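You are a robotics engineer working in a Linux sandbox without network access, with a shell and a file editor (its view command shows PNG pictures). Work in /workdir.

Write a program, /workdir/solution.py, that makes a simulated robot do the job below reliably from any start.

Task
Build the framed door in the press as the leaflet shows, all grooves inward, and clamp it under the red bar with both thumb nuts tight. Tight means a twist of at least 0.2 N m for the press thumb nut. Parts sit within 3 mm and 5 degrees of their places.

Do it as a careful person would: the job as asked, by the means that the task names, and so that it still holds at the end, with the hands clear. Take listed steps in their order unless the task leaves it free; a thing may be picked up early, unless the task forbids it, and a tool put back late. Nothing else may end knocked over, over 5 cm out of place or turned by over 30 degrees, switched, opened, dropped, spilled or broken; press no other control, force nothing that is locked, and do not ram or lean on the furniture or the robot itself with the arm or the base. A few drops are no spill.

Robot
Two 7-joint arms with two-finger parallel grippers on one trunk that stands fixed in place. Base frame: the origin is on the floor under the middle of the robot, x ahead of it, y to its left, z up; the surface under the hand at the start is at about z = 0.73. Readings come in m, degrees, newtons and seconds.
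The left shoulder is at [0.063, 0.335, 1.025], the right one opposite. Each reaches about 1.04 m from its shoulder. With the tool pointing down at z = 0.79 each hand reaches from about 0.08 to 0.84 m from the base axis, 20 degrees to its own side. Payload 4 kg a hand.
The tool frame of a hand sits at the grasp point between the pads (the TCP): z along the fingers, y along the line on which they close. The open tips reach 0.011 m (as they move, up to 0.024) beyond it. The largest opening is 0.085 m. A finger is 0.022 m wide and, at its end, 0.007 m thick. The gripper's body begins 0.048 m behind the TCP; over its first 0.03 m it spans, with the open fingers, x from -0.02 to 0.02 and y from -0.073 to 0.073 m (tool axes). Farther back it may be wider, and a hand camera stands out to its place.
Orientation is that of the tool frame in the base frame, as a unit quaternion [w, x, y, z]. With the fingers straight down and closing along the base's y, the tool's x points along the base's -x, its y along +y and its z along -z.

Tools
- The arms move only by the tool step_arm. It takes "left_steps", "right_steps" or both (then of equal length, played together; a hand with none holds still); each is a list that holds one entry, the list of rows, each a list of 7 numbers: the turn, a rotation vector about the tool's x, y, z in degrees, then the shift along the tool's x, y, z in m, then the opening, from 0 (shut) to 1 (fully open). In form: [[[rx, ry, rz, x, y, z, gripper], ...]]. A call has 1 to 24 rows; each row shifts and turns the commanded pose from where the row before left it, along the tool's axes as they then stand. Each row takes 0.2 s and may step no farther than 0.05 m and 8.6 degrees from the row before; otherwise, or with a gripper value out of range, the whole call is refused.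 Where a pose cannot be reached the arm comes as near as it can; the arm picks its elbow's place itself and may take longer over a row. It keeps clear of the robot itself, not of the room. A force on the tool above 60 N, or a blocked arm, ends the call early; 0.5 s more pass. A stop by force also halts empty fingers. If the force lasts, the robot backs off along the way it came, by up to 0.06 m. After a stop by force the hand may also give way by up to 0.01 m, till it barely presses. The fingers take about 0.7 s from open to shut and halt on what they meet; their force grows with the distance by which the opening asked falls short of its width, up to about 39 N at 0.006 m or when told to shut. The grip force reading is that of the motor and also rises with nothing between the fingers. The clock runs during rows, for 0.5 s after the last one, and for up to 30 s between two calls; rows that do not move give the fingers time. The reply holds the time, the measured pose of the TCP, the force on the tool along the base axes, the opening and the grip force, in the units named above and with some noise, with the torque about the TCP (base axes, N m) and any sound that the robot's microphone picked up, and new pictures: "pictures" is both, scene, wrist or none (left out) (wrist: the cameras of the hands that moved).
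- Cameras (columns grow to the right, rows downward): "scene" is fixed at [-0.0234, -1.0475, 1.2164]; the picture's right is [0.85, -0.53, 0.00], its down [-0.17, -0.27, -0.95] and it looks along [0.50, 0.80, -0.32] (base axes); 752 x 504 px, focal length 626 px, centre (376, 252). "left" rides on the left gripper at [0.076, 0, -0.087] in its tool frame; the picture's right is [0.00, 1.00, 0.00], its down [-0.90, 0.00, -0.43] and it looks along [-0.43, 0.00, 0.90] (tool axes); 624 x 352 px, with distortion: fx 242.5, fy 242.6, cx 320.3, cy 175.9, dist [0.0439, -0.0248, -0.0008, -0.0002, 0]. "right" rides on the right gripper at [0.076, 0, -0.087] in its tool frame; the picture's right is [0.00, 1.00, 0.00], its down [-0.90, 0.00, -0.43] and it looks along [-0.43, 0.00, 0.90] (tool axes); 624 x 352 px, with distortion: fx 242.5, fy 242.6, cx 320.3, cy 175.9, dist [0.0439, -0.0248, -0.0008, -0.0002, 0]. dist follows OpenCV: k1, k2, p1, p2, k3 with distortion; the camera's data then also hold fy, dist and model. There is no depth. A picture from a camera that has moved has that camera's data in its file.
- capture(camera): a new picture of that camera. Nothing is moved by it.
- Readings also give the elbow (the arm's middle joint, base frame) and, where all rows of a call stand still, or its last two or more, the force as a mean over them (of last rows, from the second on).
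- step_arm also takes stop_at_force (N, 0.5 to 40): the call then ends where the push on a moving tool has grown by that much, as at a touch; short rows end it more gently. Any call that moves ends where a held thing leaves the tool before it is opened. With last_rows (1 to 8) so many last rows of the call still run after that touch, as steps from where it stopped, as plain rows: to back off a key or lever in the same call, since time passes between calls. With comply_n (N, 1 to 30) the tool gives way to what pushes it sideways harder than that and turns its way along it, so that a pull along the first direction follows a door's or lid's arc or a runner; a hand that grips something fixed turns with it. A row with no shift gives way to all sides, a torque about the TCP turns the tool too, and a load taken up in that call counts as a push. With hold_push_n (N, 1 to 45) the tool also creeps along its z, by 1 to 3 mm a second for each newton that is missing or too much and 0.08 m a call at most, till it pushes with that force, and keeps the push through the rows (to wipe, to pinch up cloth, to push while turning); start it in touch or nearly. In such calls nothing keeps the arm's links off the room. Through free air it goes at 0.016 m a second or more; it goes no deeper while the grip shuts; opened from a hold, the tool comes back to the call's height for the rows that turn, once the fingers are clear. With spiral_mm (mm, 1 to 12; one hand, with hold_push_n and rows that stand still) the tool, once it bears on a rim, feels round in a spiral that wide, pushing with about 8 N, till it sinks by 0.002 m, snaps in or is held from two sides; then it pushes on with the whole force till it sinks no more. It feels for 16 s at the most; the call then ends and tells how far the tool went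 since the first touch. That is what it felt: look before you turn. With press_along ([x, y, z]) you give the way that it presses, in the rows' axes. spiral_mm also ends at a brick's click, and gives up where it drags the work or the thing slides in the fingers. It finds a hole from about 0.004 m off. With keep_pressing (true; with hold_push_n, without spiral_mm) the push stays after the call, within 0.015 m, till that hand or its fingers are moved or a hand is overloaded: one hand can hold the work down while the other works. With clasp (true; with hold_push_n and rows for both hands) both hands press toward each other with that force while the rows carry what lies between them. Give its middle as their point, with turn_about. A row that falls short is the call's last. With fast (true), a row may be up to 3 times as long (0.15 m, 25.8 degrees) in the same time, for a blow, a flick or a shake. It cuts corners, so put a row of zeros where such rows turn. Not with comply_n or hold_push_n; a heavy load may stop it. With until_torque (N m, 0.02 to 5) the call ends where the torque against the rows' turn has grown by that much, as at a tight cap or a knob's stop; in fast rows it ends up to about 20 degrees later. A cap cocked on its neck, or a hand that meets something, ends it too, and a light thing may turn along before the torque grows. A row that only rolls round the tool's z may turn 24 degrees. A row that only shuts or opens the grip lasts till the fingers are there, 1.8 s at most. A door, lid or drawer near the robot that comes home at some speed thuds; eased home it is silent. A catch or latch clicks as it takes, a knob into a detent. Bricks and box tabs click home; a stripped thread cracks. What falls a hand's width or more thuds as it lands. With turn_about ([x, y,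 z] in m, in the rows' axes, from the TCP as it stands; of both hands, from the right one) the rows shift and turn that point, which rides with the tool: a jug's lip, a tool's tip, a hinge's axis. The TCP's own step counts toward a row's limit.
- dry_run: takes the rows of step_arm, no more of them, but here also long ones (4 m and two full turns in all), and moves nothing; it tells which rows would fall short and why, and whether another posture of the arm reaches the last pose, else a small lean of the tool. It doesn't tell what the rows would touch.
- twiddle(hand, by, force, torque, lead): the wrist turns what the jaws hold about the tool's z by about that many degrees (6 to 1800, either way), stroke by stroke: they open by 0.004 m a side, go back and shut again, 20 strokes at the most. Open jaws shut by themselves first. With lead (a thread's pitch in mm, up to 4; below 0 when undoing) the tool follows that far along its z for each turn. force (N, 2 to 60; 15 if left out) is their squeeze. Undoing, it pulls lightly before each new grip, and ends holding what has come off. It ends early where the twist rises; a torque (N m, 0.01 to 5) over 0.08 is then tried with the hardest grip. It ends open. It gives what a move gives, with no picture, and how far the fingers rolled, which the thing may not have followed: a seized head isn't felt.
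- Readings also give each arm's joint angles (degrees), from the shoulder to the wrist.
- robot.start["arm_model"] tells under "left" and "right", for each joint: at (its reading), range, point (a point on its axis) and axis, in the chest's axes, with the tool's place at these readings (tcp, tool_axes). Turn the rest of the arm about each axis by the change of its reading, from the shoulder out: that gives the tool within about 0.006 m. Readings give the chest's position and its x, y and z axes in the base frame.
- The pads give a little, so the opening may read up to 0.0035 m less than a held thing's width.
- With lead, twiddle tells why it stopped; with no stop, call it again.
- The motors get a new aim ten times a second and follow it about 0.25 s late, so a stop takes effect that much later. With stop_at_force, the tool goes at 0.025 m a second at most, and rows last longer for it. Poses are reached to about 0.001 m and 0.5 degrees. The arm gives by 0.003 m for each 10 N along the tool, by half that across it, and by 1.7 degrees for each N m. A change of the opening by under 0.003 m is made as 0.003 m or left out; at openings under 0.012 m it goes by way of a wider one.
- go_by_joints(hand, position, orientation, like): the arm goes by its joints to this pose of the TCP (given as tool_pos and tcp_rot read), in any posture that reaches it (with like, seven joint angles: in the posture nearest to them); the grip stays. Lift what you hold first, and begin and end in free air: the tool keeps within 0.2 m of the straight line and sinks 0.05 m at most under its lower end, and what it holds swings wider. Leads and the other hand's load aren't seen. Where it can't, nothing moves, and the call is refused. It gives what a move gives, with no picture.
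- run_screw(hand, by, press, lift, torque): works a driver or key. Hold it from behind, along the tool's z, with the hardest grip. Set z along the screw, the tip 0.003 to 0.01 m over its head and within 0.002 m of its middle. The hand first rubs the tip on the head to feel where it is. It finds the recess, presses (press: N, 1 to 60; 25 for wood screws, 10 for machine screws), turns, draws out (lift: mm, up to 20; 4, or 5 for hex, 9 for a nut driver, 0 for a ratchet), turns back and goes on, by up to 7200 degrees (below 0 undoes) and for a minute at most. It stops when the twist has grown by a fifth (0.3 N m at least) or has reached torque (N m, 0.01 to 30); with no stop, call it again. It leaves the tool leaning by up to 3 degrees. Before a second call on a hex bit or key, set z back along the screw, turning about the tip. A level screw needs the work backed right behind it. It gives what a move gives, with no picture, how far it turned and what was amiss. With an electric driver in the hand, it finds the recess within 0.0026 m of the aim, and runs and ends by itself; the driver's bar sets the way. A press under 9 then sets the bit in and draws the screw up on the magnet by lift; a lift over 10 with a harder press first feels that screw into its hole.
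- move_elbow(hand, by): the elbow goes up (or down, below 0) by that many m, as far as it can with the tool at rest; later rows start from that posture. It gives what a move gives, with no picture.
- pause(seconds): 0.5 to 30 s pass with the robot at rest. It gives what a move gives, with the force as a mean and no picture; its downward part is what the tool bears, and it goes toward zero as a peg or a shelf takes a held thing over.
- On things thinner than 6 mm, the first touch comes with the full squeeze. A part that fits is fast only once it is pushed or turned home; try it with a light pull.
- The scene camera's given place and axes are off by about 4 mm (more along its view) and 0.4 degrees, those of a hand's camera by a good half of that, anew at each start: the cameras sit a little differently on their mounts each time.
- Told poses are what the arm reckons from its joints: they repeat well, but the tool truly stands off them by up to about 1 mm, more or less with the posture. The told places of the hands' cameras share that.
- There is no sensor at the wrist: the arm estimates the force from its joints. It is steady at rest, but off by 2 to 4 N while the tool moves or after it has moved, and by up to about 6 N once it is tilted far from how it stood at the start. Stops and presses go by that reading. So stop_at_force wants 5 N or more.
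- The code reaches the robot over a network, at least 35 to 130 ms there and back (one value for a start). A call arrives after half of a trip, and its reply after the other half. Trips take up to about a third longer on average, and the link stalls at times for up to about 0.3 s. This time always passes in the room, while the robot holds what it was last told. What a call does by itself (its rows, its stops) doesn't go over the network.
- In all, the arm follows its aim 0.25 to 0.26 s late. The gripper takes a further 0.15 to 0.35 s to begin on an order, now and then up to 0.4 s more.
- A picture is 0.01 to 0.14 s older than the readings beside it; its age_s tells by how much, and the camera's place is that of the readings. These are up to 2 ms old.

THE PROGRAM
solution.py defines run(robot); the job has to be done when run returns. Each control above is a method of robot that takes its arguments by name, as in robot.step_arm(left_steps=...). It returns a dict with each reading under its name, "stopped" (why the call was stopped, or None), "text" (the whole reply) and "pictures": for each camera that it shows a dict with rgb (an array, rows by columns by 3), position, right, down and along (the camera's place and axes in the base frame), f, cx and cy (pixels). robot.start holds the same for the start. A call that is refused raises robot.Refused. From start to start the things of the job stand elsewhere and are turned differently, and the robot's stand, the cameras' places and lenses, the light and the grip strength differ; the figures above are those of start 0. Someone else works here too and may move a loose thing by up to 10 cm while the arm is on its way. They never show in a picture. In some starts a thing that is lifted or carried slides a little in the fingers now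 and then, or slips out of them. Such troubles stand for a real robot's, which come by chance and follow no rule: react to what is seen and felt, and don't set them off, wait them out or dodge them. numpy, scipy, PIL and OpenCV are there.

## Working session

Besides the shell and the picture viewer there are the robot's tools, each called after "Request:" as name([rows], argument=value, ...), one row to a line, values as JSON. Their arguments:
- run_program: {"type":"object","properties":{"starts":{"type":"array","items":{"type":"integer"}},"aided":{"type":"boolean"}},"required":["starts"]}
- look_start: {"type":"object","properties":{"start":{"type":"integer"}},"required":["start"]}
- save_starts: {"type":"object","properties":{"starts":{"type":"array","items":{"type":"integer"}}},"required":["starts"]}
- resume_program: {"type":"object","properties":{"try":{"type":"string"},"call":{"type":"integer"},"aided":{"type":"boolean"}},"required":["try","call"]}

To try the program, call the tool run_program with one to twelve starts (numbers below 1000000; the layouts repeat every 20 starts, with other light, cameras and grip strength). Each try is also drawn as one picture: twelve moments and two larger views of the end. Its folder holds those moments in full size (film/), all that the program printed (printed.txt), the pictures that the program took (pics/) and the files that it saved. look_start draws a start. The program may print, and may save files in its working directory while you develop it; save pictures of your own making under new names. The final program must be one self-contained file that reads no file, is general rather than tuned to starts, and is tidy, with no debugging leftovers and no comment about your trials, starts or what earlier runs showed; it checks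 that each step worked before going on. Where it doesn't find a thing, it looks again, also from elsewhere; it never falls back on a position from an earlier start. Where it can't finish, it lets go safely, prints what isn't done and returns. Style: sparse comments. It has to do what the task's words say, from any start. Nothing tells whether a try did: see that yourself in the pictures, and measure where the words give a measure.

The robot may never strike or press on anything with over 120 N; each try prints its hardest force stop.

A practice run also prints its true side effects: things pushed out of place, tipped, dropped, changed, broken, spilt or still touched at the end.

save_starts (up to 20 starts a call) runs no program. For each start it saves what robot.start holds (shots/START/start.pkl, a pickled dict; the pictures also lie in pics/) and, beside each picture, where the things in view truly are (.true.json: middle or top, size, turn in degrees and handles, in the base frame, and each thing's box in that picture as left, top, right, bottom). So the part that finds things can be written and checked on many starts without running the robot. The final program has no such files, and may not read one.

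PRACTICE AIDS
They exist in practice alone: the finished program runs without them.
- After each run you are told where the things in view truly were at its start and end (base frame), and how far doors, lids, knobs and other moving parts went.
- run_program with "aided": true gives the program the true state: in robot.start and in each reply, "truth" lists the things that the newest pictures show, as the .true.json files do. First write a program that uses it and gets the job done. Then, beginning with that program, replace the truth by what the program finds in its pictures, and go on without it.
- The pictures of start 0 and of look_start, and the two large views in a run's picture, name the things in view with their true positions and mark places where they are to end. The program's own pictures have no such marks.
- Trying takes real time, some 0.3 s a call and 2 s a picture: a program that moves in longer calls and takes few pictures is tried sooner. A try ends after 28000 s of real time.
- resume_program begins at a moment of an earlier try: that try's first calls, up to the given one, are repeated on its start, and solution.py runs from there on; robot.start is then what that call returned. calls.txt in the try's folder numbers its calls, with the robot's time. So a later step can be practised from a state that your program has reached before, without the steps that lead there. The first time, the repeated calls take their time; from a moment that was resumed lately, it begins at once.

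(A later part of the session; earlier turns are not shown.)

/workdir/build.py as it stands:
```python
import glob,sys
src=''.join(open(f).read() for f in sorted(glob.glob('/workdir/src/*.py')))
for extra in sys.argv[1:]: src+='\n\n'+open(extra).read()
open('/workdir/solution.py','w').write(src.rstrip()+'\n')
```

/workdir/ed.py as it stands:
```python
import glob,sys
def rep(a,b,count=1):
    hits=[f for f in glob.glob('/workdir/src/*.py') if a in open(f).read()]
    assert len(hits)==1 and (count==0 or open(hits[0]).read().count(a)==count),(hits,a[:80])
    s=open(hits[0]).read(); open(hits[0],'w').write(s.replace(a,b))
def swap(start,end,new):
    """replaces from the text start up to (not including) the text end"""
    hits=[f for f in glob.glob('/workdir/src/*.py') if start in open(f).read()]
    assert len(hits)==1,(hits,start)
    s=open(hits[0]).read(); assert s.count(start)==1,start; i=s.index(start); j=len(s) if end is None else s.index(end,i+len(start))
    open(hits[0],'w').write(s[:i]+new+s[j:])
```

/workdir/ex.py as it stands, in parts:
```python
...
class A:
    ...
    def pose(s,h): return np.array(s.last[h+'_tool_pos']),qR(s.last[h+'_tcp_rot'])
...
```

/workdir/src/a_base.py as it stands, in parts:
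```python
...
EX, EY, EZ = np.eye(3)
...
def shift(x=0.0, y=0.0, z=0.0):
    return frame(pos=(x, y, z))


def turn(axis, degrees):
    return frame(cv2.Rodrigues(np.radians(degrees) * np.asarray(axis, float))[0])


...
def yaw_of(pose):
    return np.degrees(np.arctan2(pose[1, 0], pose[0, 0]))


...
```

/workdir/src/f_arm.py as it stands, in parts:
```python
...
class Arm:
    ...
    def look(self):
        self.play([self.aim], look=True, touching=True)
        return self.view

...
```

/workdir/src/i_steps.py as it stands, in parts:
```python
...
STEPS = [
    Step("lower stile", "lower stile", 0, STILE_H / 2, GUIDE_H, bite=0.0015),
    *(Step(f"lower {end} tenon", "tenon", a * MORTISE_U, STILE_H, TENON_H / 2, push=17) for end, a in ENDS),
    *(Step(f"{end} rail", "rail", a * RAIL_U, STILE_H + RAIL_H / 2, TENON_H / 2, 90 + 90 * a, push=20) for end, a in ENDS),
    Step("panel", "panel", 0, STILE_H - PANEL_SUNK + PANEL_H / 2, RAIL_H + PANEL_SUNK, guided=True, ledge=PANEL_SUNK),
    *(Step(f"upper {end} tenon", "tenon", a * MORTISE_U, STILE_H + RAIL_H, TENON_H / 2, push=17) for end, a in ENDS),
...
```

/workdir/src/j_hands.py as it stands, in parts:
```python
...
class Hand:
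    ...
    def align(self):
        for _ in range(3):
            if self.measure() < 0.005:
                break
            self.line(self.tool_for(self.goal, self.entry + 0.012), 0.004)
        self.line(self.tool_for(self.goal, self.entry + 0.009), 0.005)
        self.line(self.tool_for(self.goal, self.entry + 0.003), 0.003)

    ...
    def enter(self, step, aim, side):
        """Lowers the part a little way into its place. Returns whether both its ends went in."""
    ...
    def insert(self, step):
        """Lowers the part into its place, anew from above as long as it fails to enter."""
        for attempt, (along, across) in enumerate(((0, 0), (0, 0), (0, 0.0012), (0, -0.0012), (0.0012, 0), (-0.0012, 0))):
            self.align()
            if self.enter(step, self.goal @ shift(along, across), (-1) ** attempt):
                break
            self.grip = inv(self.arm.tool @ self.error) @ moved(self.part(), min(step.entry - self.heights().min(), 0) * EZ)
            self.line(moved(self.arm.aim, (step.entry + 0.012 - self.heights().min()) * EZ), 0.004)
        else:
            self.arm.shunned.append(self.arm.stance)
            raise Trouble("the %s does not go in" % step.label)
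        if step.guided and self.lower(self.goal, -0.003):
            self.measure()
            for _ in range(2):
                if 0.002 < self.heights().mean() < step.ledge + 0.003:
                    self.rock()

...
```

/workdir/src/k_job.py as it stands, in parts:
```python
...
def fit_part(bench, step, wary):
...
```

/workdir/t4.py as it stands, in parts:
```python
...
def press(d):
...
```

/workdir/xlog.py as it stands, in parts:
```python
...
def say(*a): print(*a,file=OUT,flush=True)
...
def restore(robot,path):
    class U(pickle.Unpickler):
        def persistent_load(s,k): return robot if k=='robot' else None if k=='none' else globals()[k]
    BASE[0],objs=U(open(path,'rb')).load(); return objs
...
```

Request:
run_program(starts=[90,91,92,93,94,95,96,97,98,99,100,101])

```text
start 90: the program ran to its end; ended at 1491 s after 579 calls; force stops 0; side effects: none; picture: runs/030_start90/film.png
truly, at the start (base frame, m): door stile middle [0.439, 0.106, 0.752], turned -90.0 degrees; door stile middle [0.493, -0.218, 0.752], turned -90.0 degrees; door rail middle [0.521, 0.285, 0.78], turned -22.0 degrees; door rail middle [0.537, 0.423, 0.78], turned 20.0 degrees; loose tenon middle [0.608, 0.34, 0.755], turned -94.0 degrees; loose tenon middle [0.604, 0.288, 0.755], turned -94.0 degrees; loose tenon middle [0.6, 0.237, 0.755], turned -94.0 degrees; loose tenon middle [0.596, 0.185, 0.755], turned -94.0 degrees; centre panel middle [0.751, -0.384, 0.793], turned -105.0 degrees; clamp bar middle [0.542, -0.084, 0.741], turned -89.0 degrees; press thumb nut middle [0.759, -0.109, 0.739], turned 11.0 degrees; press thumb nut middle [0.483, -0.414, 0.739], turned -53.0 degrees; rail holder middle [0.626, 0.261, 0.739], turned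 -94.0 degrees; leaflet middle [0.774, 0.317, 0.875], turned -91.0 degrees
truly, at the end (base frame, m): door stile middle [0.633, -0.08, 0.77], turned -90.0 degrees; door stile middle [0.633, -0.08, 0.915], turned -90.0 degrees; door rail middle [0.633, 0.048, 0.843], turned -90.0 degrees; door rail middle [0.634, -0.208, 0.843], turned 90.0 degrees; centre panel middle [0.633, -0.08, 0.842], turned 90.0 degrees; clamp bar middle [0.634, -0.079, 0.949], turned 90.0 degrees; press thumb nut middle [0.633, 0.098, 0.969], turned 7.0 degrees; press thumb nut middle [0.633, -0.258, 0.969], turned 105.0 degrees
the upper right tenon does not go in
The door is built and clamped.

start 91: the program ran to its end; ended at 1362 s after 428 calls; force stops 0; side effects: none; picture: runs/030_start91/film.png
truly, at the start (base frame, m): door stile middle [0.446, -0.021, 0.752], turned 85.0 degrees; door stile middle [0.445, -0.337, 0.752], turned -94.0 degrees; door rail middle [0.491, 0.189, 0.78], turned 67.0 degrees; door rail middle [0.654, 0.302, 0.78], turned -98.0 degrees; loose tenon middle [0.569, 0.219, 0.755], turned -90.0 degrees; loose tenon middle [0.57, 0.167, 0.755], turned -90.0 degrees; loose tenon middle [0.57, 0.115, 0.755], turned -90.0 degrees; loose tenon middle [0.57, 0.063, 0.755], turned -90.0 degrees; centre panel middle [0.716, -0.537, 0.793], turned -52.0 degrees; clamp bar middle [0.526, -0.256, 0.741], turned -84.0 degrees; press thumb nut middle [0.538, -0.581, 0.739], turned 70.0 degrees; press thumb nut middle [0.612, -0.617, 0.739], turned -177.0 degrees
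truly, at the end (base frame, m): door stile middle [0.633, -0.18, 0.77], turned -90.0 degrees; door stile middle [0.633, -0.18, 0.915], turned 90.0 degrees; door rail middle [0.633, -0.308, 0.843], turned 91.0 degrees; door rail middle [0.633, -0.052, 0.843], turned -90.0 degrees; centre panel middle [0.633, -0.179, 0.842], turned -90.0 degrees; clamp bar middle [0.634, -0.18, 0.949], turned 90.0 degrees; press thumb nut middle [0.633, -0.002, 0.969], turned -153.0 degrees; press thumb nut middle [0.633, -0.358, 0.969], turned 15.0 degrees; clamp peg middle [0.341, 0.637, 0.76], turned -90.0 degrees; soft-close damper middle [0.43, 0.65, 0.74], turned -90.0 degrees; clamp peg middle [0.341, 0.733, 0.76], turned -90.0 degrees
The door is built and clamped.

start 92: the program ran to its end; ended at 1375 s after 500 calls; force stops 0; side effects: none; picture: runs/030_start92/film.png
truly, at the start (base frame, m): door stile middle [0.303, -0.009, 0.752], turned -86.0 degrees; door stile middle [0.302, -0.388, 0.752], turned -83.0 degrees; door rail middle [0.512, 0.152, 0.78], turned -168.0 degrees; door rail middle [0.3, 0.191, 0.78], turned 76.0 degrees; loose tenon middle [0.414, 0.233, 0.755], turned -90.0 degrees; loose tenon middle [0.414, 0.181, 0.755], turned -90.0 degrees; loose tenon middle [0.414, 0.129, 0.755], turned -90.0 degrees; loose tenon middle [0.414, 0.077, 0.755], turned -90.0 degrees; centre panel middle [0.498, -0.574, 0.793], turned -103.0 degrees; clamp bar middle [0.366, -0.167, 0.741], turned -88.0 degrees; press thumb nut middle [0.588, -0.416, 0.739], turned 117.0 degrees; press thumb nut middle [0.379, -0.541, 0.739], turned -52.0 degrees; leaflet middle [0.621, 0.215, 0.875], turned -90.0 degrees; rail holder middle [0.438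, 0.155, 0.739], turned -90.0 degrees
truly, at the end (base frame, m): door stile middle [0.483, -0.18, 0.77], turned -90.0 degrees; door stile middle [0.483, -0.18, 0.915], turned -90.0 degrees; door rail middle [0.483, -0.307, 0.843], turned 91.0 degrees; door rail middle [0.483, -0.053, 0.843], turned -90.0 degrees; centre panel middle [0.483, -0.18, 0.842], turned -90.0 degrees; clamp bar middle [0.483, -0.18, 0.949], turned 90.0 degrees; press thumb nut middle [0.483, -0.002, 0.969], turned 81.0 degrees; press thumb nut middle [0.483, -0.358, 0.969], turned -75.0 degrees; panel holder middle [0.498, -0.574, 0.742], turned -103.0 degrees
the nut has moved
The door is built and clamped.

start 93: the program ran to its end; ended at 1302 s after 442 calls; force stops 0; side effects: none; picture: runs/030_start93/film.png
truly, at the start (base frame, m): door stile middle [0.423, 0.095, 0.752], turned -90.0 degrees; door stile middle [0.395, -0.24, 0.752], turned -85.0 degrees; door rail middle [0.477, 0.267, 0.78], turned -156.0 degrees; door rail middle [0.431, 0.376, 0.78], turned 158.0 degrees; loose tenon middle [0.547, 0.353, 0.755], turned -103.0 degrees; loose tenon middle [0.536, 0.303, 0.755], turned -103.0 degrees; loose tenon middle [0.525, 0.252, 0.755], turned -103.0 degrees; loose tenon middle [0.513, 0.201, 0.755], turned -103.0 degrees; centre panel middle [0.552, -0.45, 0.793], turned -88.0 degrees; clamp bar middle [0.498, -0.085, 0.741], turned -91.0 degrees; press thumb nut middle [0.476, -0.342, 0.739], turned 3.0 degrees; press thumb nut middle [0.733, -0.386, 0.739], turned -59.0 degrees; leaflet middle [0.713, 0.301, 0.875], turned -89.0 degrees; rail holder middle [0.554, 0.272, 0.739], turned -103.0 degrees
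truly, at the end (base frame, m): door stile middle [0.583, -0.08, 0.77], turned -90.0 degrees; door stile middle [0.583, -0.079, 0.915], turned 90.0 degrees; door rail middle [0.583, -0.207, 0.843], turned 90.0 degrees; door rail middle [0.583, 0.048, 0.843], turned -90.0 degrees; centre panel middle [0.583, -0.079, 0.842], turned 90.0 degrees; clamp bar middle [0.583, -0.079, 0.949], turned 90.0 degrees; press thumb nut middle [0.583, 0.098, 0.969], turned -60.0 degrees; press thumb nut middle [0.583, -0.258, 0.969], turned 81.0 degrees; panel holder middle [0.551, -0.45, 0.742], turned -89.0 degrees
The door is built and clamped.

start 94: the program ran to its end; ended at 1747 s after 630 calls; force stops 0; side effects: none; picture: runs/030_start94/film.png
truly, at the start (base frame, m): door stile middle [0.293, 0.06, 0.752], turned -83.0 degrees; door stile middle [0.286, -0.316, 0.752], turned -92.0 degrees; door rail middle [0.512, 0.322, 0.78], turned 46.0 degrees; door rail middle [0.308, 0.31, 0.78], turned 35.0 degrees; loose tenon middle [0.396, 0.313, 0.755], turned -86.0 degrees; loose tenon middle [0.4, 0.261, 0.755], turned -86.0 degrees; loose tenon middle [0.404, 0.21, 0.755], turned -86.0 degrees; loose tenon middle [0.408, 0.158, 0.755], turned -86.0 degrees; centre panel middle [0.538, -0.493, 0.793], turned -82.0 degrees; clamp bar middle [0.387, -0.09, 0.741], turned -88.0 degrees; press thumb nut middle [0.562, -0.112, 0.739], turned 59.0 degrees; press thumb nut middle [0.443, -0.392, 0.739], turned 52.0 degrees; leaflet middle [0.626, 0.262, 0.875], turned -91.0 degrees; rail holder middle [0.426, 0.237, 0.739], turned -86.0 degrees
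truly, at the end (base frame, m): door stile middle [0.483, -0.13, 0.77], turned 90.0 degrees; door stile middle [0.483, -0.13, 0.916], turned 90.0 degrees; door rail middle [0.483, -0.002, 0.843], turned -90.0 degrees; door rail middle [0.483, -0.257, 0.843], turned 90.0 degrees; centre panel middle [0.483, -0.129, 0.842], turned 90.0 degrees; clamp bar middle [0.483, -0.13, 0.949], turned -90.0 degrees; press thumb nut middle [0.483, -0.308, 0.969], turned 156.0 degrees; press thumb nut middle [0.483, 0.048, 0.969], turned -74.0 degrees; panel holder middle [0.538, -0.493, 0.742], turned -82.0 degrees
the nut slipped out of the fingers
the nut slipped out of the fingers
The door is built and clamped.

start 95: the program ran to its end; ended at 1232 s after 438 calls; force stops 0; side effects: none; picture: runs/030_start95/film.png
truly, at the start (base frame, m): door stile middle [0.283, 0.201, 0.752], turned 98.0 degrees; door stile middle [0.308, -0.255, 0.752], turned -90.0 degrees; door rail middle [0.364, 0.351, 0.78], turned 64.0 degrees; door rail middle [0.359, 0.225, 0.78], turned -53.0 degrees; loose tenon middle [0.429, 0.367, 0.755], turned -90.0 degrees; loose tenon middle [0.429, 0.315, 0.755], turned -90.0 degrees; loose tenon middle [0.428, 0.263, 0.755], turned -90.0 degrees; loose tenon middle [0.428, 0.211, 0.755], turned -90.0 degrees; centre panel middle [0.412, -0.44, 0.793], turned -67.0 degrees; clamp bar middle [0.357, -0.045, 0.741], turned -93.0 degrees; press thumb nut middle [0.268, -0.301, 0.739], turned 75.0 degrees; press thumb nut middle [0.587, -0.249, 0.739], turned -10.0 degrees; leaflet middle [0.622, 0.286, 0.875], turned -89.0 degrees; rail holder middle [0.453, 0.289, 0.739], turned -90.0 degrees
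truly, at the end (base frame, m): door stile middle [0.483, -0.08, 0.77], turned -90.0 degrees; door stile middle [0.483, -0.08, 0.915], turned -90.0 degrees; door rail middle [0.483, 0.048, 0.843], turned -90.0 degrees; door rail middle [0.483, -0.208, 0.843], turned 90.0 degrees; centre panel middle [0.483, -0.081, 0.842], turned 90.0 degrees; clamp bar middle [0.483, -0.081, 0.949], turned 90.0 degrees; press thumb nut middle [0.483, 0.098, 0.969], turned 127.0 degrees; press thumb nut middle [0.483, -0.258, 0.969], turned 105.0 degrees; panel holder middle [0.412, -0.44, 0.742], turned -67.0 degrees; leaflet middle [0.622, 0.286, 0.875], turned -89.0 degrees
The door is built and clamped.

start 96: the program ran to its end; ended at 1269 s after 435 calls; force stops 0; side effects: none; picture: runs/030_start96/film.png
truly, at the start (base frame, m): door stile middle [0.311, 0.161, 0.752], turned -90.0 degrees; door stile middle [0.299, -0.202, 0.752], turned -93.0 degrees; door rail middle [0.323, 0.468, 0.78], turned 83.0 degrees; door rail middle [0.432, 0.478, 0.78], turned -130.0 degrees; loose tenon middle [0.388, 0.378, 0.755], turned -90.0 degrees; loose tenon middle [0.389, 0.326, 0.755], turned -90.0 degrees; loose tenon middle [0.389, 0.274, 0.755], turned -90.0 degrees; loose tenon middle [0.389, 0.222, 0.755], turned -90.0 degrees; centre panel middle [0.537, -0.371, 0.793], turned -88.0 degrees; clamp bar middle [0.368, -0.05, 0.741], turned -94.0 degrees; press thumb nut middle [0.349, -0.281, 0.739], turned 103.0 degrees; press thumb nut middle [0.363, -0.451, 0.739], turned -67.0 degrees; leaflet middle [0.608, 0.355, 0.875], turned -85.0 degrees; rail holder middle [0.413, 0.3, 0.739], turned -90.0 degrees
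truly, at the end (base frame, m): door stile middle [0.483, -0.03, 0.77], turned -90.0 degrees; door stile middle [0.483, -0.03, 0.915], turned 90.0 degrees; door rail middle [0.483, 0.098, 0.843], turned -90.0 degrees; door rail middle [0.483, -0.157, 0.843], turned 90.0 degrees; centre panel middle [0.483, -0.03, 0.842], turned -90.0 degrees; clamp bar middle [0.483, -0.029, 0.949], turned -90.0 degrees; press thumb nut middle [0.483, 0.148, 0.969], turned -82.0 degrees; press thumb nut middle [0.483, -0.208, 0.969], turned 108.0 degrees; leaflet middle [0.608, 0.355, 0.875], turned -85.0 degrees
The door is built and clamped.

start 97: the program ran to its end; ended at 1209 s after 423 calls; force stops 0; side effects: none; picture: runs/030_start97/film.png
truly, at the start (base frame, m): door stile middle [0.299, 0.157, 0.752], turned -92.0 degrees; door stile middle [0.287, -0.178, 0.752], turned -89.0 degrees; door rail middle [0.435, 0.508, 0.78], turned 31.0 degrees; door rail middle [0.345, 0.312, 0.78], turned 94.0 degrees; loose tenon middle [0.434, 0.4, 0.755], turned -92.0 degrees; loose tenon middle [0.433, 0.348, 0.755], turned -92.0 degrees; loose tenon middle [0.431, 0.296, 0.755], turned -92.0 degrees; loose tenon middle [0.429, 0.244, 0.755], turned -92.0 degrees; centre panel middle [0.397, -0.378, 0.793], turned -88.0 degrees; clamp bar middle [0.368, -0.008, 0.741], turned -94.0 degrees; press thumb nut middle [0.331, -0.339, 0.739], turned -92.0 degrees; press thumb nut middle [0.61, -0.219, 0.739], turned -12.0 degrees; leaflet middle [0.615, 0.306, 0.875], turned -86.0 degrees
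truly, at the end (base frame, m): door stile middle [0.483, -0.03, 0.77], turned 90.0 degrees; door stile middle [0.482, -0.031, 0.915], turned -90.0 degrees; door rail middle [0.482, 0.097, 0.843], turned -90.0 degrees; door rail middle [0.483, -0.158, 0.843], turned 90.0 degrees; centre panel middle [0.482, -0.031, 0.842], turned 90.0 degrees; clamp bar middle [0.483, -0.03, 0.949], turned 90.0 degrees; press thumb nut middle [0.483, 0.148, 0.969], turned -32.0 degrees; press thumb nut middle [0.483, -0.208, 0.969], turned -91.0 degrees; panel holder middle [0.397, -0.378, 0.742], turned -88.0 degrees; leaflet middle [0.615, 0.306, 0.875], turned -86.0 degrees
The door is built and clamped.

start 98: the program ran to its end; ended at 1902 s after 711 calls; force stops 0; side effects: none; picture: runs/030_start98/film.png
truly, at the start (base frame, m): door stile middle [0.462, 0.088, 0.752], turned -87.0 degrees; door stile middle [0.451, -0.271, 0.752], turned -82.0 degrees; door rail middle [0.518, 0.22, 0.78], turned -43.0 degrees; door rail middle [0.54, 0.348, 0.78], turned -39.0 degrees; loose tenon middle [0.579, 0.287, 0.755], turned -90.0 degrees; loose tenon middle [0.579, 0.235, 0.755], turned -90.0 degrees; loose tenon middle [0.579, 0.183, 0.755], turned -90.0 degrees; loose tenon middle [0.579, 0.131, 0.755], turned -90.0 degrees; centre panel middle [0.628, -0.499, 0.793], turned -90.0 degrees; clamp bar middle [0.541, -0.25, 0.741], turned 92.0 degrees; press thumb nut middle [0.792, -0.311, 0.739], turned 17.0 degrees; press thumb nut middle [0.78, -0.26, 0.739], turned 41.0 degrees; rail holder middle [0.603, 0.209, 0.739], turned -90.0 degrees
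truly, at the end (base frame, m): door stile middle [0.633, -0.129, 0.77], turned -90.0 degrees; door stile middle [0.633, -0.129, 0.915], turned -90.0 degrees; door rail middle [0.633, -0.257, 0.843], turned 90.0 degrees; door rail middle [0.633, -0.002, 0.843], turned -90.0 degrees; centre panel middle [0.633, -0.129, 0.842], turned 90.0 degrees; clamp bar middle [0.633, -0.129, 0.949], turned -90.0 degrees; press thumb nut middle [0.633, 0.048, 0.969], turned 108.0 degrees; press thumb nut middle [0.633, -0.308, 0.969], turned 0.0 degrees
the rail slipped out of the fingers
the tenon slipped out of the fingers
the fingers missed the nut
The door is built and clamped.

start 99: the program ran to its end; ended at 1229 s after 418 calls; force stops 0; side effects: none; picture: runs/030_start99/film.png
truly, at the start (base frame, m): door stile middle [0.396, 0.027, 0.752], turned -86.0 degrees; door stile middle [0.407, -0.295, 0.752], turned -88.0 degrees; door rail middle [0.657, -0.041, 0.78], turned 147.0 degrees; door rail middle [0.614, 0.179, 0.78], turned -153.0 degrees; loose tenon middle [0.457, 0.299, 0.755], turned -89.0 degrees; loose tenon middle [0.458, 0.247, 0.755], turned -89.0 degrees; loose tenon middle [0.459, 0.195, 0.755], turned -89.0 degrees; loose tenon middle [0.46, 0.143, 0.755], turned -89.0 degrees; centre panel middle [0.686, -0.439, 0.793], turned -93.0 degrees; clamp bar middle [0.486, -0.231, 0.741], turned -92.0 degrees; press thumb nut middle [0.53, -0.493, 0.739], turned 11.0 degrees; press thumb nut middle [0.447, -0.499, 0.739], turned 67.0 degrees; rail holder middle [0.482, 0.221, 0.739], turned -89.0 degrees; leaflet middle [0.722, 0.265, 0.875], turned -90.0 degrees
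truly, at the end (base frame, m): door stile middle [0.583, -0.13, 0.77], turned -90.0 degrees; door stile middle [0.583, -0.13, 0.915], turned 90.0 degrees; door rail middle [0.583, -0.002, 0.843], turned -90.0 degrees; door rail middle [0.583, -0.258, 0.843], turned 90.0 degrees; centre panel middle [0.583, -0.129, 0.842], turned 90.0 degrees; clamp bar middle [0.582, -0.13, 0.949], turned 90.0 degrees; press thumb nut middle [0.583, -0.308, 0.969], turned -115.0 degrees; press thumb nut middle [0.583, 0.048, 0.969], turned 23.0 degrees
The door is built and clamped.

start 100: the program ran to its end; ended at 1311 s after 460 calls; force stops 0; side effects: none; picture: runs/030_start100/film.png
truly, at the start (base frame, m): door stile middle [0.296, 0.004, 0.752], turned -94.0 degrees; door stile middle [0.291, -0.407, 0.752], turned -96.0 degrees; door rail middle [0.529, 0.063, 0.78], turned 79.0 degrees; door rail middle [0.365, 0.054, 0.78], turned -78.0 degrees; loose tenon middle [0.414, 0.233, 0.755], turned -90.0 degrees; loose tenon middle [0.414, 0.181, 0.755], turned -90.0 degrees; loose tenon middle [0.414, 0.129, 0.755], turned -90.0 degrees; loose tenon middle [0.414, 0.077, 0.755], turned -90.0 degrees; centre panel middle [0.593, -0.491, 0.793], turned -92.0 degrees; clamp bar middle [0.392, -0.189, 0.741], turned -91.0 degrees; press thumb nut middle [0.321, -0.192, 0.739], turned -16.0 degrees; press thumb nut middle [0.444, -0.556, 0.739], turned -113.0 degrees; leaflet middle [0.626, 0.215, 0.875], turned -90.0 degrees; rail holder middle [0.438, 0.155, 0.739], turned -90.0 degrees
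truly, at the end (base frame, m): door stile middle [0.483, -0.179, 0.77], turned 90.0 degrees; door stile middle [0.484, -0.18, 0.915], turned -90.0 degrees; door rail middle [0.483, -0.052, 0.843], turned -90.0 degrees; door rail middle [0.484, -0.307, 0.843], turned 90.0 degrees; centre panel middle [0.483, -0.18, 0.842], turned 90.0 degrees; clamp bar middle [0.484, -0.179, 0.949], turned -90.0 degrees; press thumb nut middle [0.483, -0.358, 0.969], turned 146.0 degrees; press thumb nut middle [0.483, -0.002, 0.969], turned 103.0 degrees
The door is built and clamped.

start 101: the program ran to its end; ended at 1250 s after 427 calls; force stops 0; side effects: none; picture: runs/030_start101/film.png
truly, at the start (base frame, m): door stile middle [0.373, -0.035, 0.752], turned -92.0 degrees; door stile middle [0.385, -0.389, 0.752], turned -86.0 degrees; door rail middle [0.418, 0.167, 0.78], turned 4.0 degrees; door rail middle [0.418, 0.231, 0.78], turned 34.0 degrees; loose tenon middle [0.495, 0.258, 0.755], turned -96.0 degrees; loose tenon middle [0.49, 0.206, 0.755], turned -96.0 degrees; loose tenon middle [0.485, 0.154, 0.755], turned -96.0 degrees; loose tenon middle [0.48, 0.102, 0.755], turned -96.0 degrees; centre panel middle [0.612, -0.482, 0.793], turned -107.0 degrees; clamp bar middle [0.448, -0.247, 0.741], turned -89.0 degrees; press thumb nut middle [0.442, -0.49, 0.739], turned -100.0 degrees; press thumb nut middle [0.494, -0.62, 0.739], turned 148.0 degrees; leaflet middle [0.671, 0.221, 0.875], turned -88.0 degrees; rail holder middle [0.512, 0.178, 0.739], turned -96.0 degrees
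truly, at the end (base frame, m): door stile middle [0.533, -0.18, 0.77], turned 90.0 degrees; door stile middle [0.533, -0.18, 0.915], turned 90.0 degrees; door rail middle [0.533, -0.308, 0.843], turned 90.0 degrees; door rail middle [0.533, -0.052, 0.843], turned -90.0 degrees; centre panel middle [0.533, -0.179, 0.842], turned 90.0 degrees; clamp bar middle [0.533, -0.179, 0.949], turned 90.0 degrees; press thumb nut middle [0.533, -0.358, 0.969], turned -162.0 degrees; press thumb nut middle [0.533, -0.002, 0.969], turned -135.0 degrees; soft-close damper middle [0.33, 0.65, 0.74], turned -90.0 degrees
The door is built and clamped.
```

```bash
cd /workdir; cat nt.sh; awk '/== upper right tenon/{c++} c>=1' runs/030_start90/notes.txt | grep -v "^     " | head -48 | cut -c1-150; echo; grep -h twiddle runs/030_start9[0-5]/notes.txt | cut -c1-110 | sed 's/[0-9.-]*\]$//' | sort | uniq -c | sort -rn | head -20
```

```text
grep -v '^     \[\|^cp\|shut' runs/$(printf %03d $1)_start$2/notes.txt | cut -c1-${W:-150}
== upper right tenon right [90. 31.]
221 hover tenon r d[0 0.5 0 0 0 -1.0] 77/105
224 shut tenon r gap8.0 F[-1.0 0 3.0] 
   wide [0.0, 0.0, 0.0, 0.0, 0.0, 0.0] 0.75 0.75 0.346 0.346
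233 measure tenon r 45/53 57/83 v[-0.2 -0.1 0.8 0 -1.2 0]
236 lower tenon r off[0.4 0.9 17.4 0.4 0 0] gap8.0 F[2.0 0 1.0] row 6 
241 seat tenon r off[0.9 -0.4 17.0 -0.2 -0.3 -0.1] gap8.0 F[0 0 2.0] 
   wide [0.0, 0.0, -1.4, 0.0, 2.6, 0.0] 0.74 0.77 0.31 0.312
244 measure tenon r 43/56 62/86 v[0.7 -0.1 -0.3 0 -0.3 -0.1]
247 lower tenon r off[-0.7 0.9 18.0 0 0.2 -0.1] gap8.0 F[2.0 0 1.0] row 6 
251 seat tenon r off[-0.4 0.3 17.9 0.1 0.1 0] gap8.0 F[2.0 1.0 2.0] 
   wide [0.0, 0.0, 0.0, 0.0, 0.0, 0.0] 0.72 0.72 0.301 0.301
254 measure tenon r 41/53 58/84 v[-0.2 0 0.1 0 0.4 0]
257 lower tenon r off[-0.1 -0.3 18.1 0.1 -0.1 -0.1] gap8.0 F[2.0 1.0 1.0] row 6 
261 seat tenon r off[0 0.6 17.7 0.2 -0.1 -0.1] gap8.0 F[1.0 0 2.0] 
   wide [0.0, 0.0, 0.0, 0.0, 0.0, 0.0] 0.66 0.66 0.302 0.302
264 measure tenon r 42/56 52/87 v[-0.2 0 0.4 0 0.3 0]
267 lower tenon r off[-0.3 1.8 17.6 0.1 0.1 -0.1] gap8.0 F[2.0 0 1.0] row 6 
272 seat tenon r off[0.2 0.3 17.1 0.1 0.1 -0.1] gap8.0 F[2.0 0 0] 
   wide [1.4, 0.0, -1.4, 0.0, -2.6, 0.0] 0.75 0.77 0.3 0.305
275 measure tenon r 42/53 62/86 v[-0.1 0 -0.9 0 1.0 -0.1]
278 lower tenon r off[-0.8 0.6 16.9 0.1 0 -0.1] gap8.0 F[1.0 1.0 1.0] row 6 
282 seat tenon r off[-0.1 -0.7 15.8 -0.4 -0.1 0.2] gap8.0 F[2.0 0 1.0] 
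   wide [0.0, 0.0, -1.4, 0.0, 2.6, 0.0] 0.71 0.72 0.297 0.299
285 measure tenon r 41/54 58/85 v[-0.2 0 0.5 0.1 -0.1 -0.1]
288 lower tenon r off[1.0 0.2 17.1 0.4 0 0.2] gap8.0 F[2.0 0 0] row 6 
292 seat tenon r off[0 -0.2 16.5 0 -0.2 0.2] gap8.0 F[2.0 0 -1.0] 
TROUBLE 293 the upper right tenon does not go in
   wide [0.0, 0.0, -1.4, 0.0, 2.6, 0.0] 0.86 0.86 0.187 0.187
305 measure tenon r 45/53 103/120 v[-0.4 0 -1.8 -0.1 2.4 0]
307 lower tenon r off[0.7 0.3 0.9 -0.3 0 0.1] gap8.0 F[-1.0 -2.0 8.0] 
   stray tenon (array([0.609, 0.341, 0.754]), array([0.01, 0.02, 1.  ]), np.float64(0.78), np.int64(387), np.float32(0.91))
341 survey missing []
== upper right tenon left [450.  35.]
344 hover tenon l d[-1.0 0.4 0 0 0 -0.5] 81/105
347 shut tenon l gap8.0 F[0 -1.0 3.0] 
   wide [0.0, 0.0, 1.4, 0.0, 0.0, 0.0] 0.82 0.79 0.245 0.243
355 measure tenon l 38/44 50/63 v[0 0.1 0.4 0 0.9 0]
358 lower tenon l off[-0.4 -1.3 12.2 -0.3 -0.1 0.2] gap8.0 F[-1.0 0 3.0] row 9 
365 seat tenon l off[-0.2 -0.8 9.3 -0.4 -0.1 0.3] gap8.0 F[0 -1.0 4.0] 
   wide [0.0, 0.0, 0.5, 0.0, 0.0, 0.0] 0.83 0.83 0.314 0.314
369 checked tenon l 90/107 79/97 v[0 0 9.4 -0.1 0.9 0.1]
pressed right True [9.4, -0.6]
cp 7 call 383
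== upper left tenon left [270.   3.]
389 hover tenon l d[-1.1 0.3 0 0 0 2.1] 81/103
392 shut tenon l gap8.0 F[1.0 1.0 2.0] 
   wide [0.0, 0.0, 0.0, 0.0, 0.0, 0.0] 0.78 0.78 0.22 0.22

     36 twiddle the twist at the wrist rose to the torque asked for [
     24 twiddle None [
```

```bash
cd /workdir && grep -v "^     \[\|^cp" runs/030_start98/notes.txt | grep -B6 -A9 "missed the nut" | cut -c1-170; echo; grep -v "^     \[\|^cp" runs/030_start92/notes.txt | grep -B3 -A5 "has moved" | cut -c1-170; echo; grep -v "^     \[\|^cp" runs/030_start94/notes.txt | grep -B2 -A9 "slipped" | cut -c1-170; grep "^cp 6" runs/030_start90/notes.txt
```

```text
   wide [1.4, 0.0, -1.4, 0.0, 0.0, 0.0] 0.76 0.77 0.362 0.362
620 measure nut r 49/61 49/68 v[0.8 0.2 -0.5 0 -0.7 0]
622 lower nut r off[0.2 0.4 0.3 0 0.1 -0.1] gap25.2 F[-2.0 -1.0 -1.0] row 8 
== left nut left [410.  -0.]
630 hover nut l d[1.5 0.1 0.1 0 0 0] 89/89
633 shut nut l gap0 F[0 -1.0 2.0] 
TROUBLE 634 the fingers missed the nut
   stray nut (array([0.457, 0.059, 0.739]), array([ 0.03, -0.02,  1.  ]), np.float64(0.93), np.int64(481), np.float32(0.93))
662 survey missing []
== left nut left [230.   0.]
668 hover nut l d[0 -0.1 0 0 0 0] 81/89
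671 shut nut l gap25.5 F[0 -1.0 2.0] 
   wide [0.0, 0.0, 0.0, 0.0, 0.0, 0.0] 0.86 0.86 0.401 0.401
679 measure nut l 44/53 78/89 v[1.0 0.2 -0.4 0 0.4 0]
682 lower nut l off[0.9 -0.7 7.6 -0.1 -0.1 0.2] gap25.2 F[-4.0 -1.0 3.0] row 8 
684 measure nut l 49/53 75/86 v[0.2 0 -0.3 0 -0.2 0]

== right nut right [-70.   0.]
   unwind right [-169.  -18. -118.   74.  -16.   97.  138.]
362 hover nut r d[0 0 0 0 0 0] 0/89
TROUBLE 362 the nut has moved
390 survey missing []
== right nut right [110.  -0.]
   unwind right [-168.  -18. -116.   74.  -16.   97.  139.]
396 hover nut r d[0.9 0.6 0.1 0 0 0] 88/89
399 shut nut r gap25.5 F[0 1.0 1.0] 

403 hover nut r d[-0.5 0.1 -0.1 0 0 0] 88/89
406 shut nut r gap25.2 F[0 0 1.0] 
TROUBLE 407 the nut slipped out of the fingers
   stray nut (array([ 0.4  , -0.411,  0.739]), array([-0.01, -0.04, -1.  ]), np.float64(0.8), np.int64(668), np.float32(1.0))
435 survey missing []
== aside left nut left [  0.39  -0.4    0.76 121.13  43.  ] [ 3.5e-01 -1.4e-01  7.5e-01  2.7e+02 -4.7e+01] [1. 0. 0.] 3.64
   unwind right [ 10.  12.  52.  78. -10.  94. 131.]
442 hover nut l d[-2.5 0.5 -0.2 0 0 0] 91/128
445 shut nut l gap25.6 F[1.0 0 2.0] 
TROUBLE 448 the nut slipped out of the fingers
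   unwind left [-66.  16. -50.  75.  12.  95. 107.]
   unwind right [-169.  -18. -116.   74.  -16.   97.  140.]
   stray nut (array([ 0.269, -0.306,  0.739]), array([ 0.  ,  0.02, -1.  ]), np.float64(0.8), np.int64(536), np.float32(0.98))
479 survey missing []
== aside left nut right [ 0.27 -0.3   0.76 95.79 43.  ] [  0.35  -0.18   0.75  90.   -47.  ] [1. 0. 0.] 3.64
484 hover nut r d[-1.9 1.3 -0.3 0 0 0] 91/128
487 shut nut r gap25.6 F[-1.0 2.0 0] 
   wide [0.0, 0.0, -1.4, 0.0, 0.0, 0.0] 0.75 0.74 0.449 0.45
495 measure nut r 50/78 71/84 v[0.2 0.2 -1.2 0 0.8 0]
cp 6 call 215
```

```bash
cd /workdir && cat x6.py; python - <<'EOF'
from ed import *
rep("""        for attempt, (along, across) in enumerate(((0, 0), (0, 0), (0, 0.0012), (0, -0.0012), (0.0012, 0), (-0.0012, 0))):
            self.align()
            if self.enter(step, self.goal @ shift(along, across), (-1) ** attempt):
""","""        skew = min(1.3, np.degrees(0.001 / self.shape.hi[0]))
        nudges = [turn(EZ, a * skew) for a in (0, 1, -1)] + [shift(*(a * 0.0012 * way)) for way in (EY, EX) for a in (1, -1)]
        for attempt, nudge in enumerate(nudges):
            self.align()
            if self.enter(step, self.goal @ nudge, (-1) ** attempt):
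""")
EOF
cat > x7.py <<'EOF'
def _run(robot):
    bench,=restore(robot,'/workdir/runs/030_start90/cp_6.pkl')
    bench.robot=robot
    for a in bench.arms: a.robot=robot; a.lens=a.look()
    T=lambda r:[(t['name'],{k:v for k,v in t.items() if k in('centre','turn','yaw','tilt','yaw_deg','turn_deg')}) for t in r.get('truth',[]) if 'door rail' in t['name']]
    say(T(LOG[-1][2]),T(LOG[-2][2]),yaw_of(bench.press.pose),bench.press.pose[:3,3])
    fit_part(bench,STEPS[6],True)
    say(T(LOG[-1][2]))
EOF
python build.py xlog.py x7.py
```

```text
def _run(robot):
    bench,=restore(robot,'/workdir/runs/024_start71/cp_10.pkl')
    for a in bench.arms: a.shoulder=np.array([.06,a.side*.33,1.0247]); a.robot=robot; a.lens=a.look()
    step=STEPS[10]; move=choose(bench,step,True); h=Hand(bench,move); h.take(); h.bring(step.entry)
    for r,ang in ((1.5,0),(1.5,180),(2,90),(2,270),(2.5,45),(2.5,200),(3.5,130),(3.5,310)):
        h.align(); say('### off',r,ang)
        aim=moved(h.goal,r*1e-3*turn(EZ,ang)[:3,0]); h.line(h.tool_for(aim,step.entry+.003),.003)
        say('### in',h.enter(step,aim,1),[(t['centre'],t['tilt']) for t in h.arm.reply.get('truth',[]) if 'nut' in t['name'] and t['centre'][2]>.9])
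        h.line(moved(h.arm.aim,(step.entry+.012-h.heights().min())*EZ),.004)
    h.insert(step); h.thing.pose,h.arm.load=h.part(),None; tighten(bench,h.arm,h.goal)
    clear_hands(bench)
```

Request:
resume_program(try="030_start90", call=215, aided=true)

```text
start 90: the program ran to its end; ended at 468 s after 42 calls; force stops 0; side effects: none; picture: runs/031_start90/film.png
truly, at the start (base frame, m): door stile middle [0.439, 0.106, 0.752], turned -90.0 degrees; door stile middle [0.493, -0.218, 0.752], turned -90.0 degrees; door rail middle [0.521, 0.285, 0.78], turned -22.0 degrees; door rail middle [0.537, 0.423, 0.78], turned 20.0 degrees; loose tenon middle [0.608, 0.34, 0.755], turned -94.0 degrees; loose tenon middle [0.604, 0.288, 0.755], turned -94.0 degrees; loose tenon middle [0.6, 0.237, 0.755], turned -94.0 degrees; loose tenon middle [0.596, 0.185, 0.755], turned -94.0 degrees; centre panel middle [0.751, -0.384, 0.793], turned -105.0 degrees; clamp bar middle [0.542, -0.084, 0.741], turned -89.0 degrees; press thumb nut middle [0.759, -0.109, 0.739], turned 11.0 degrees; press thumb nut middle [0.483, -0.414, 0.739], turned -53.0 degrees; rail holder middle [0.626, 0.261, 0.739], turned -94.0 degrees; leaflet middle [0.774, 0.317, 0.875], turned -91.0 degrees
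truly, at the end (base frame, m): door stile middle [0.633, -0.08, 0.77], turned -90.0 degrees; door stile middle [0.493, -0.218, 0.752], turned -90.0 degrees; door rail middle [0.633, 0.048, 0.843], turned -90.0 degrees; door rail middle [0.633, -0.207, 0.843], turned 90.0 degrees; loose tenon middle [0.608, 0.34, 0.755], turned -94.0 degrees; loose tenon middle [0.633, -0.207, 0.892], turned 90.0 degrees; centre panel middle [0.633, -0.079, 0.842], turned 90.0 degrees; clamp bar middle [0.542, -0.084, 0.741], turned -89.0 degrees; press thumb nut middle [0.759, -0.109, 0.739], turned 11.0 degrees; press thumb nut middle [0.483, -0.414, 0.739], turned -53.0 degrees; panel holder middle [0.75, -0.384, 0.742], turned -105.0 degrees
```

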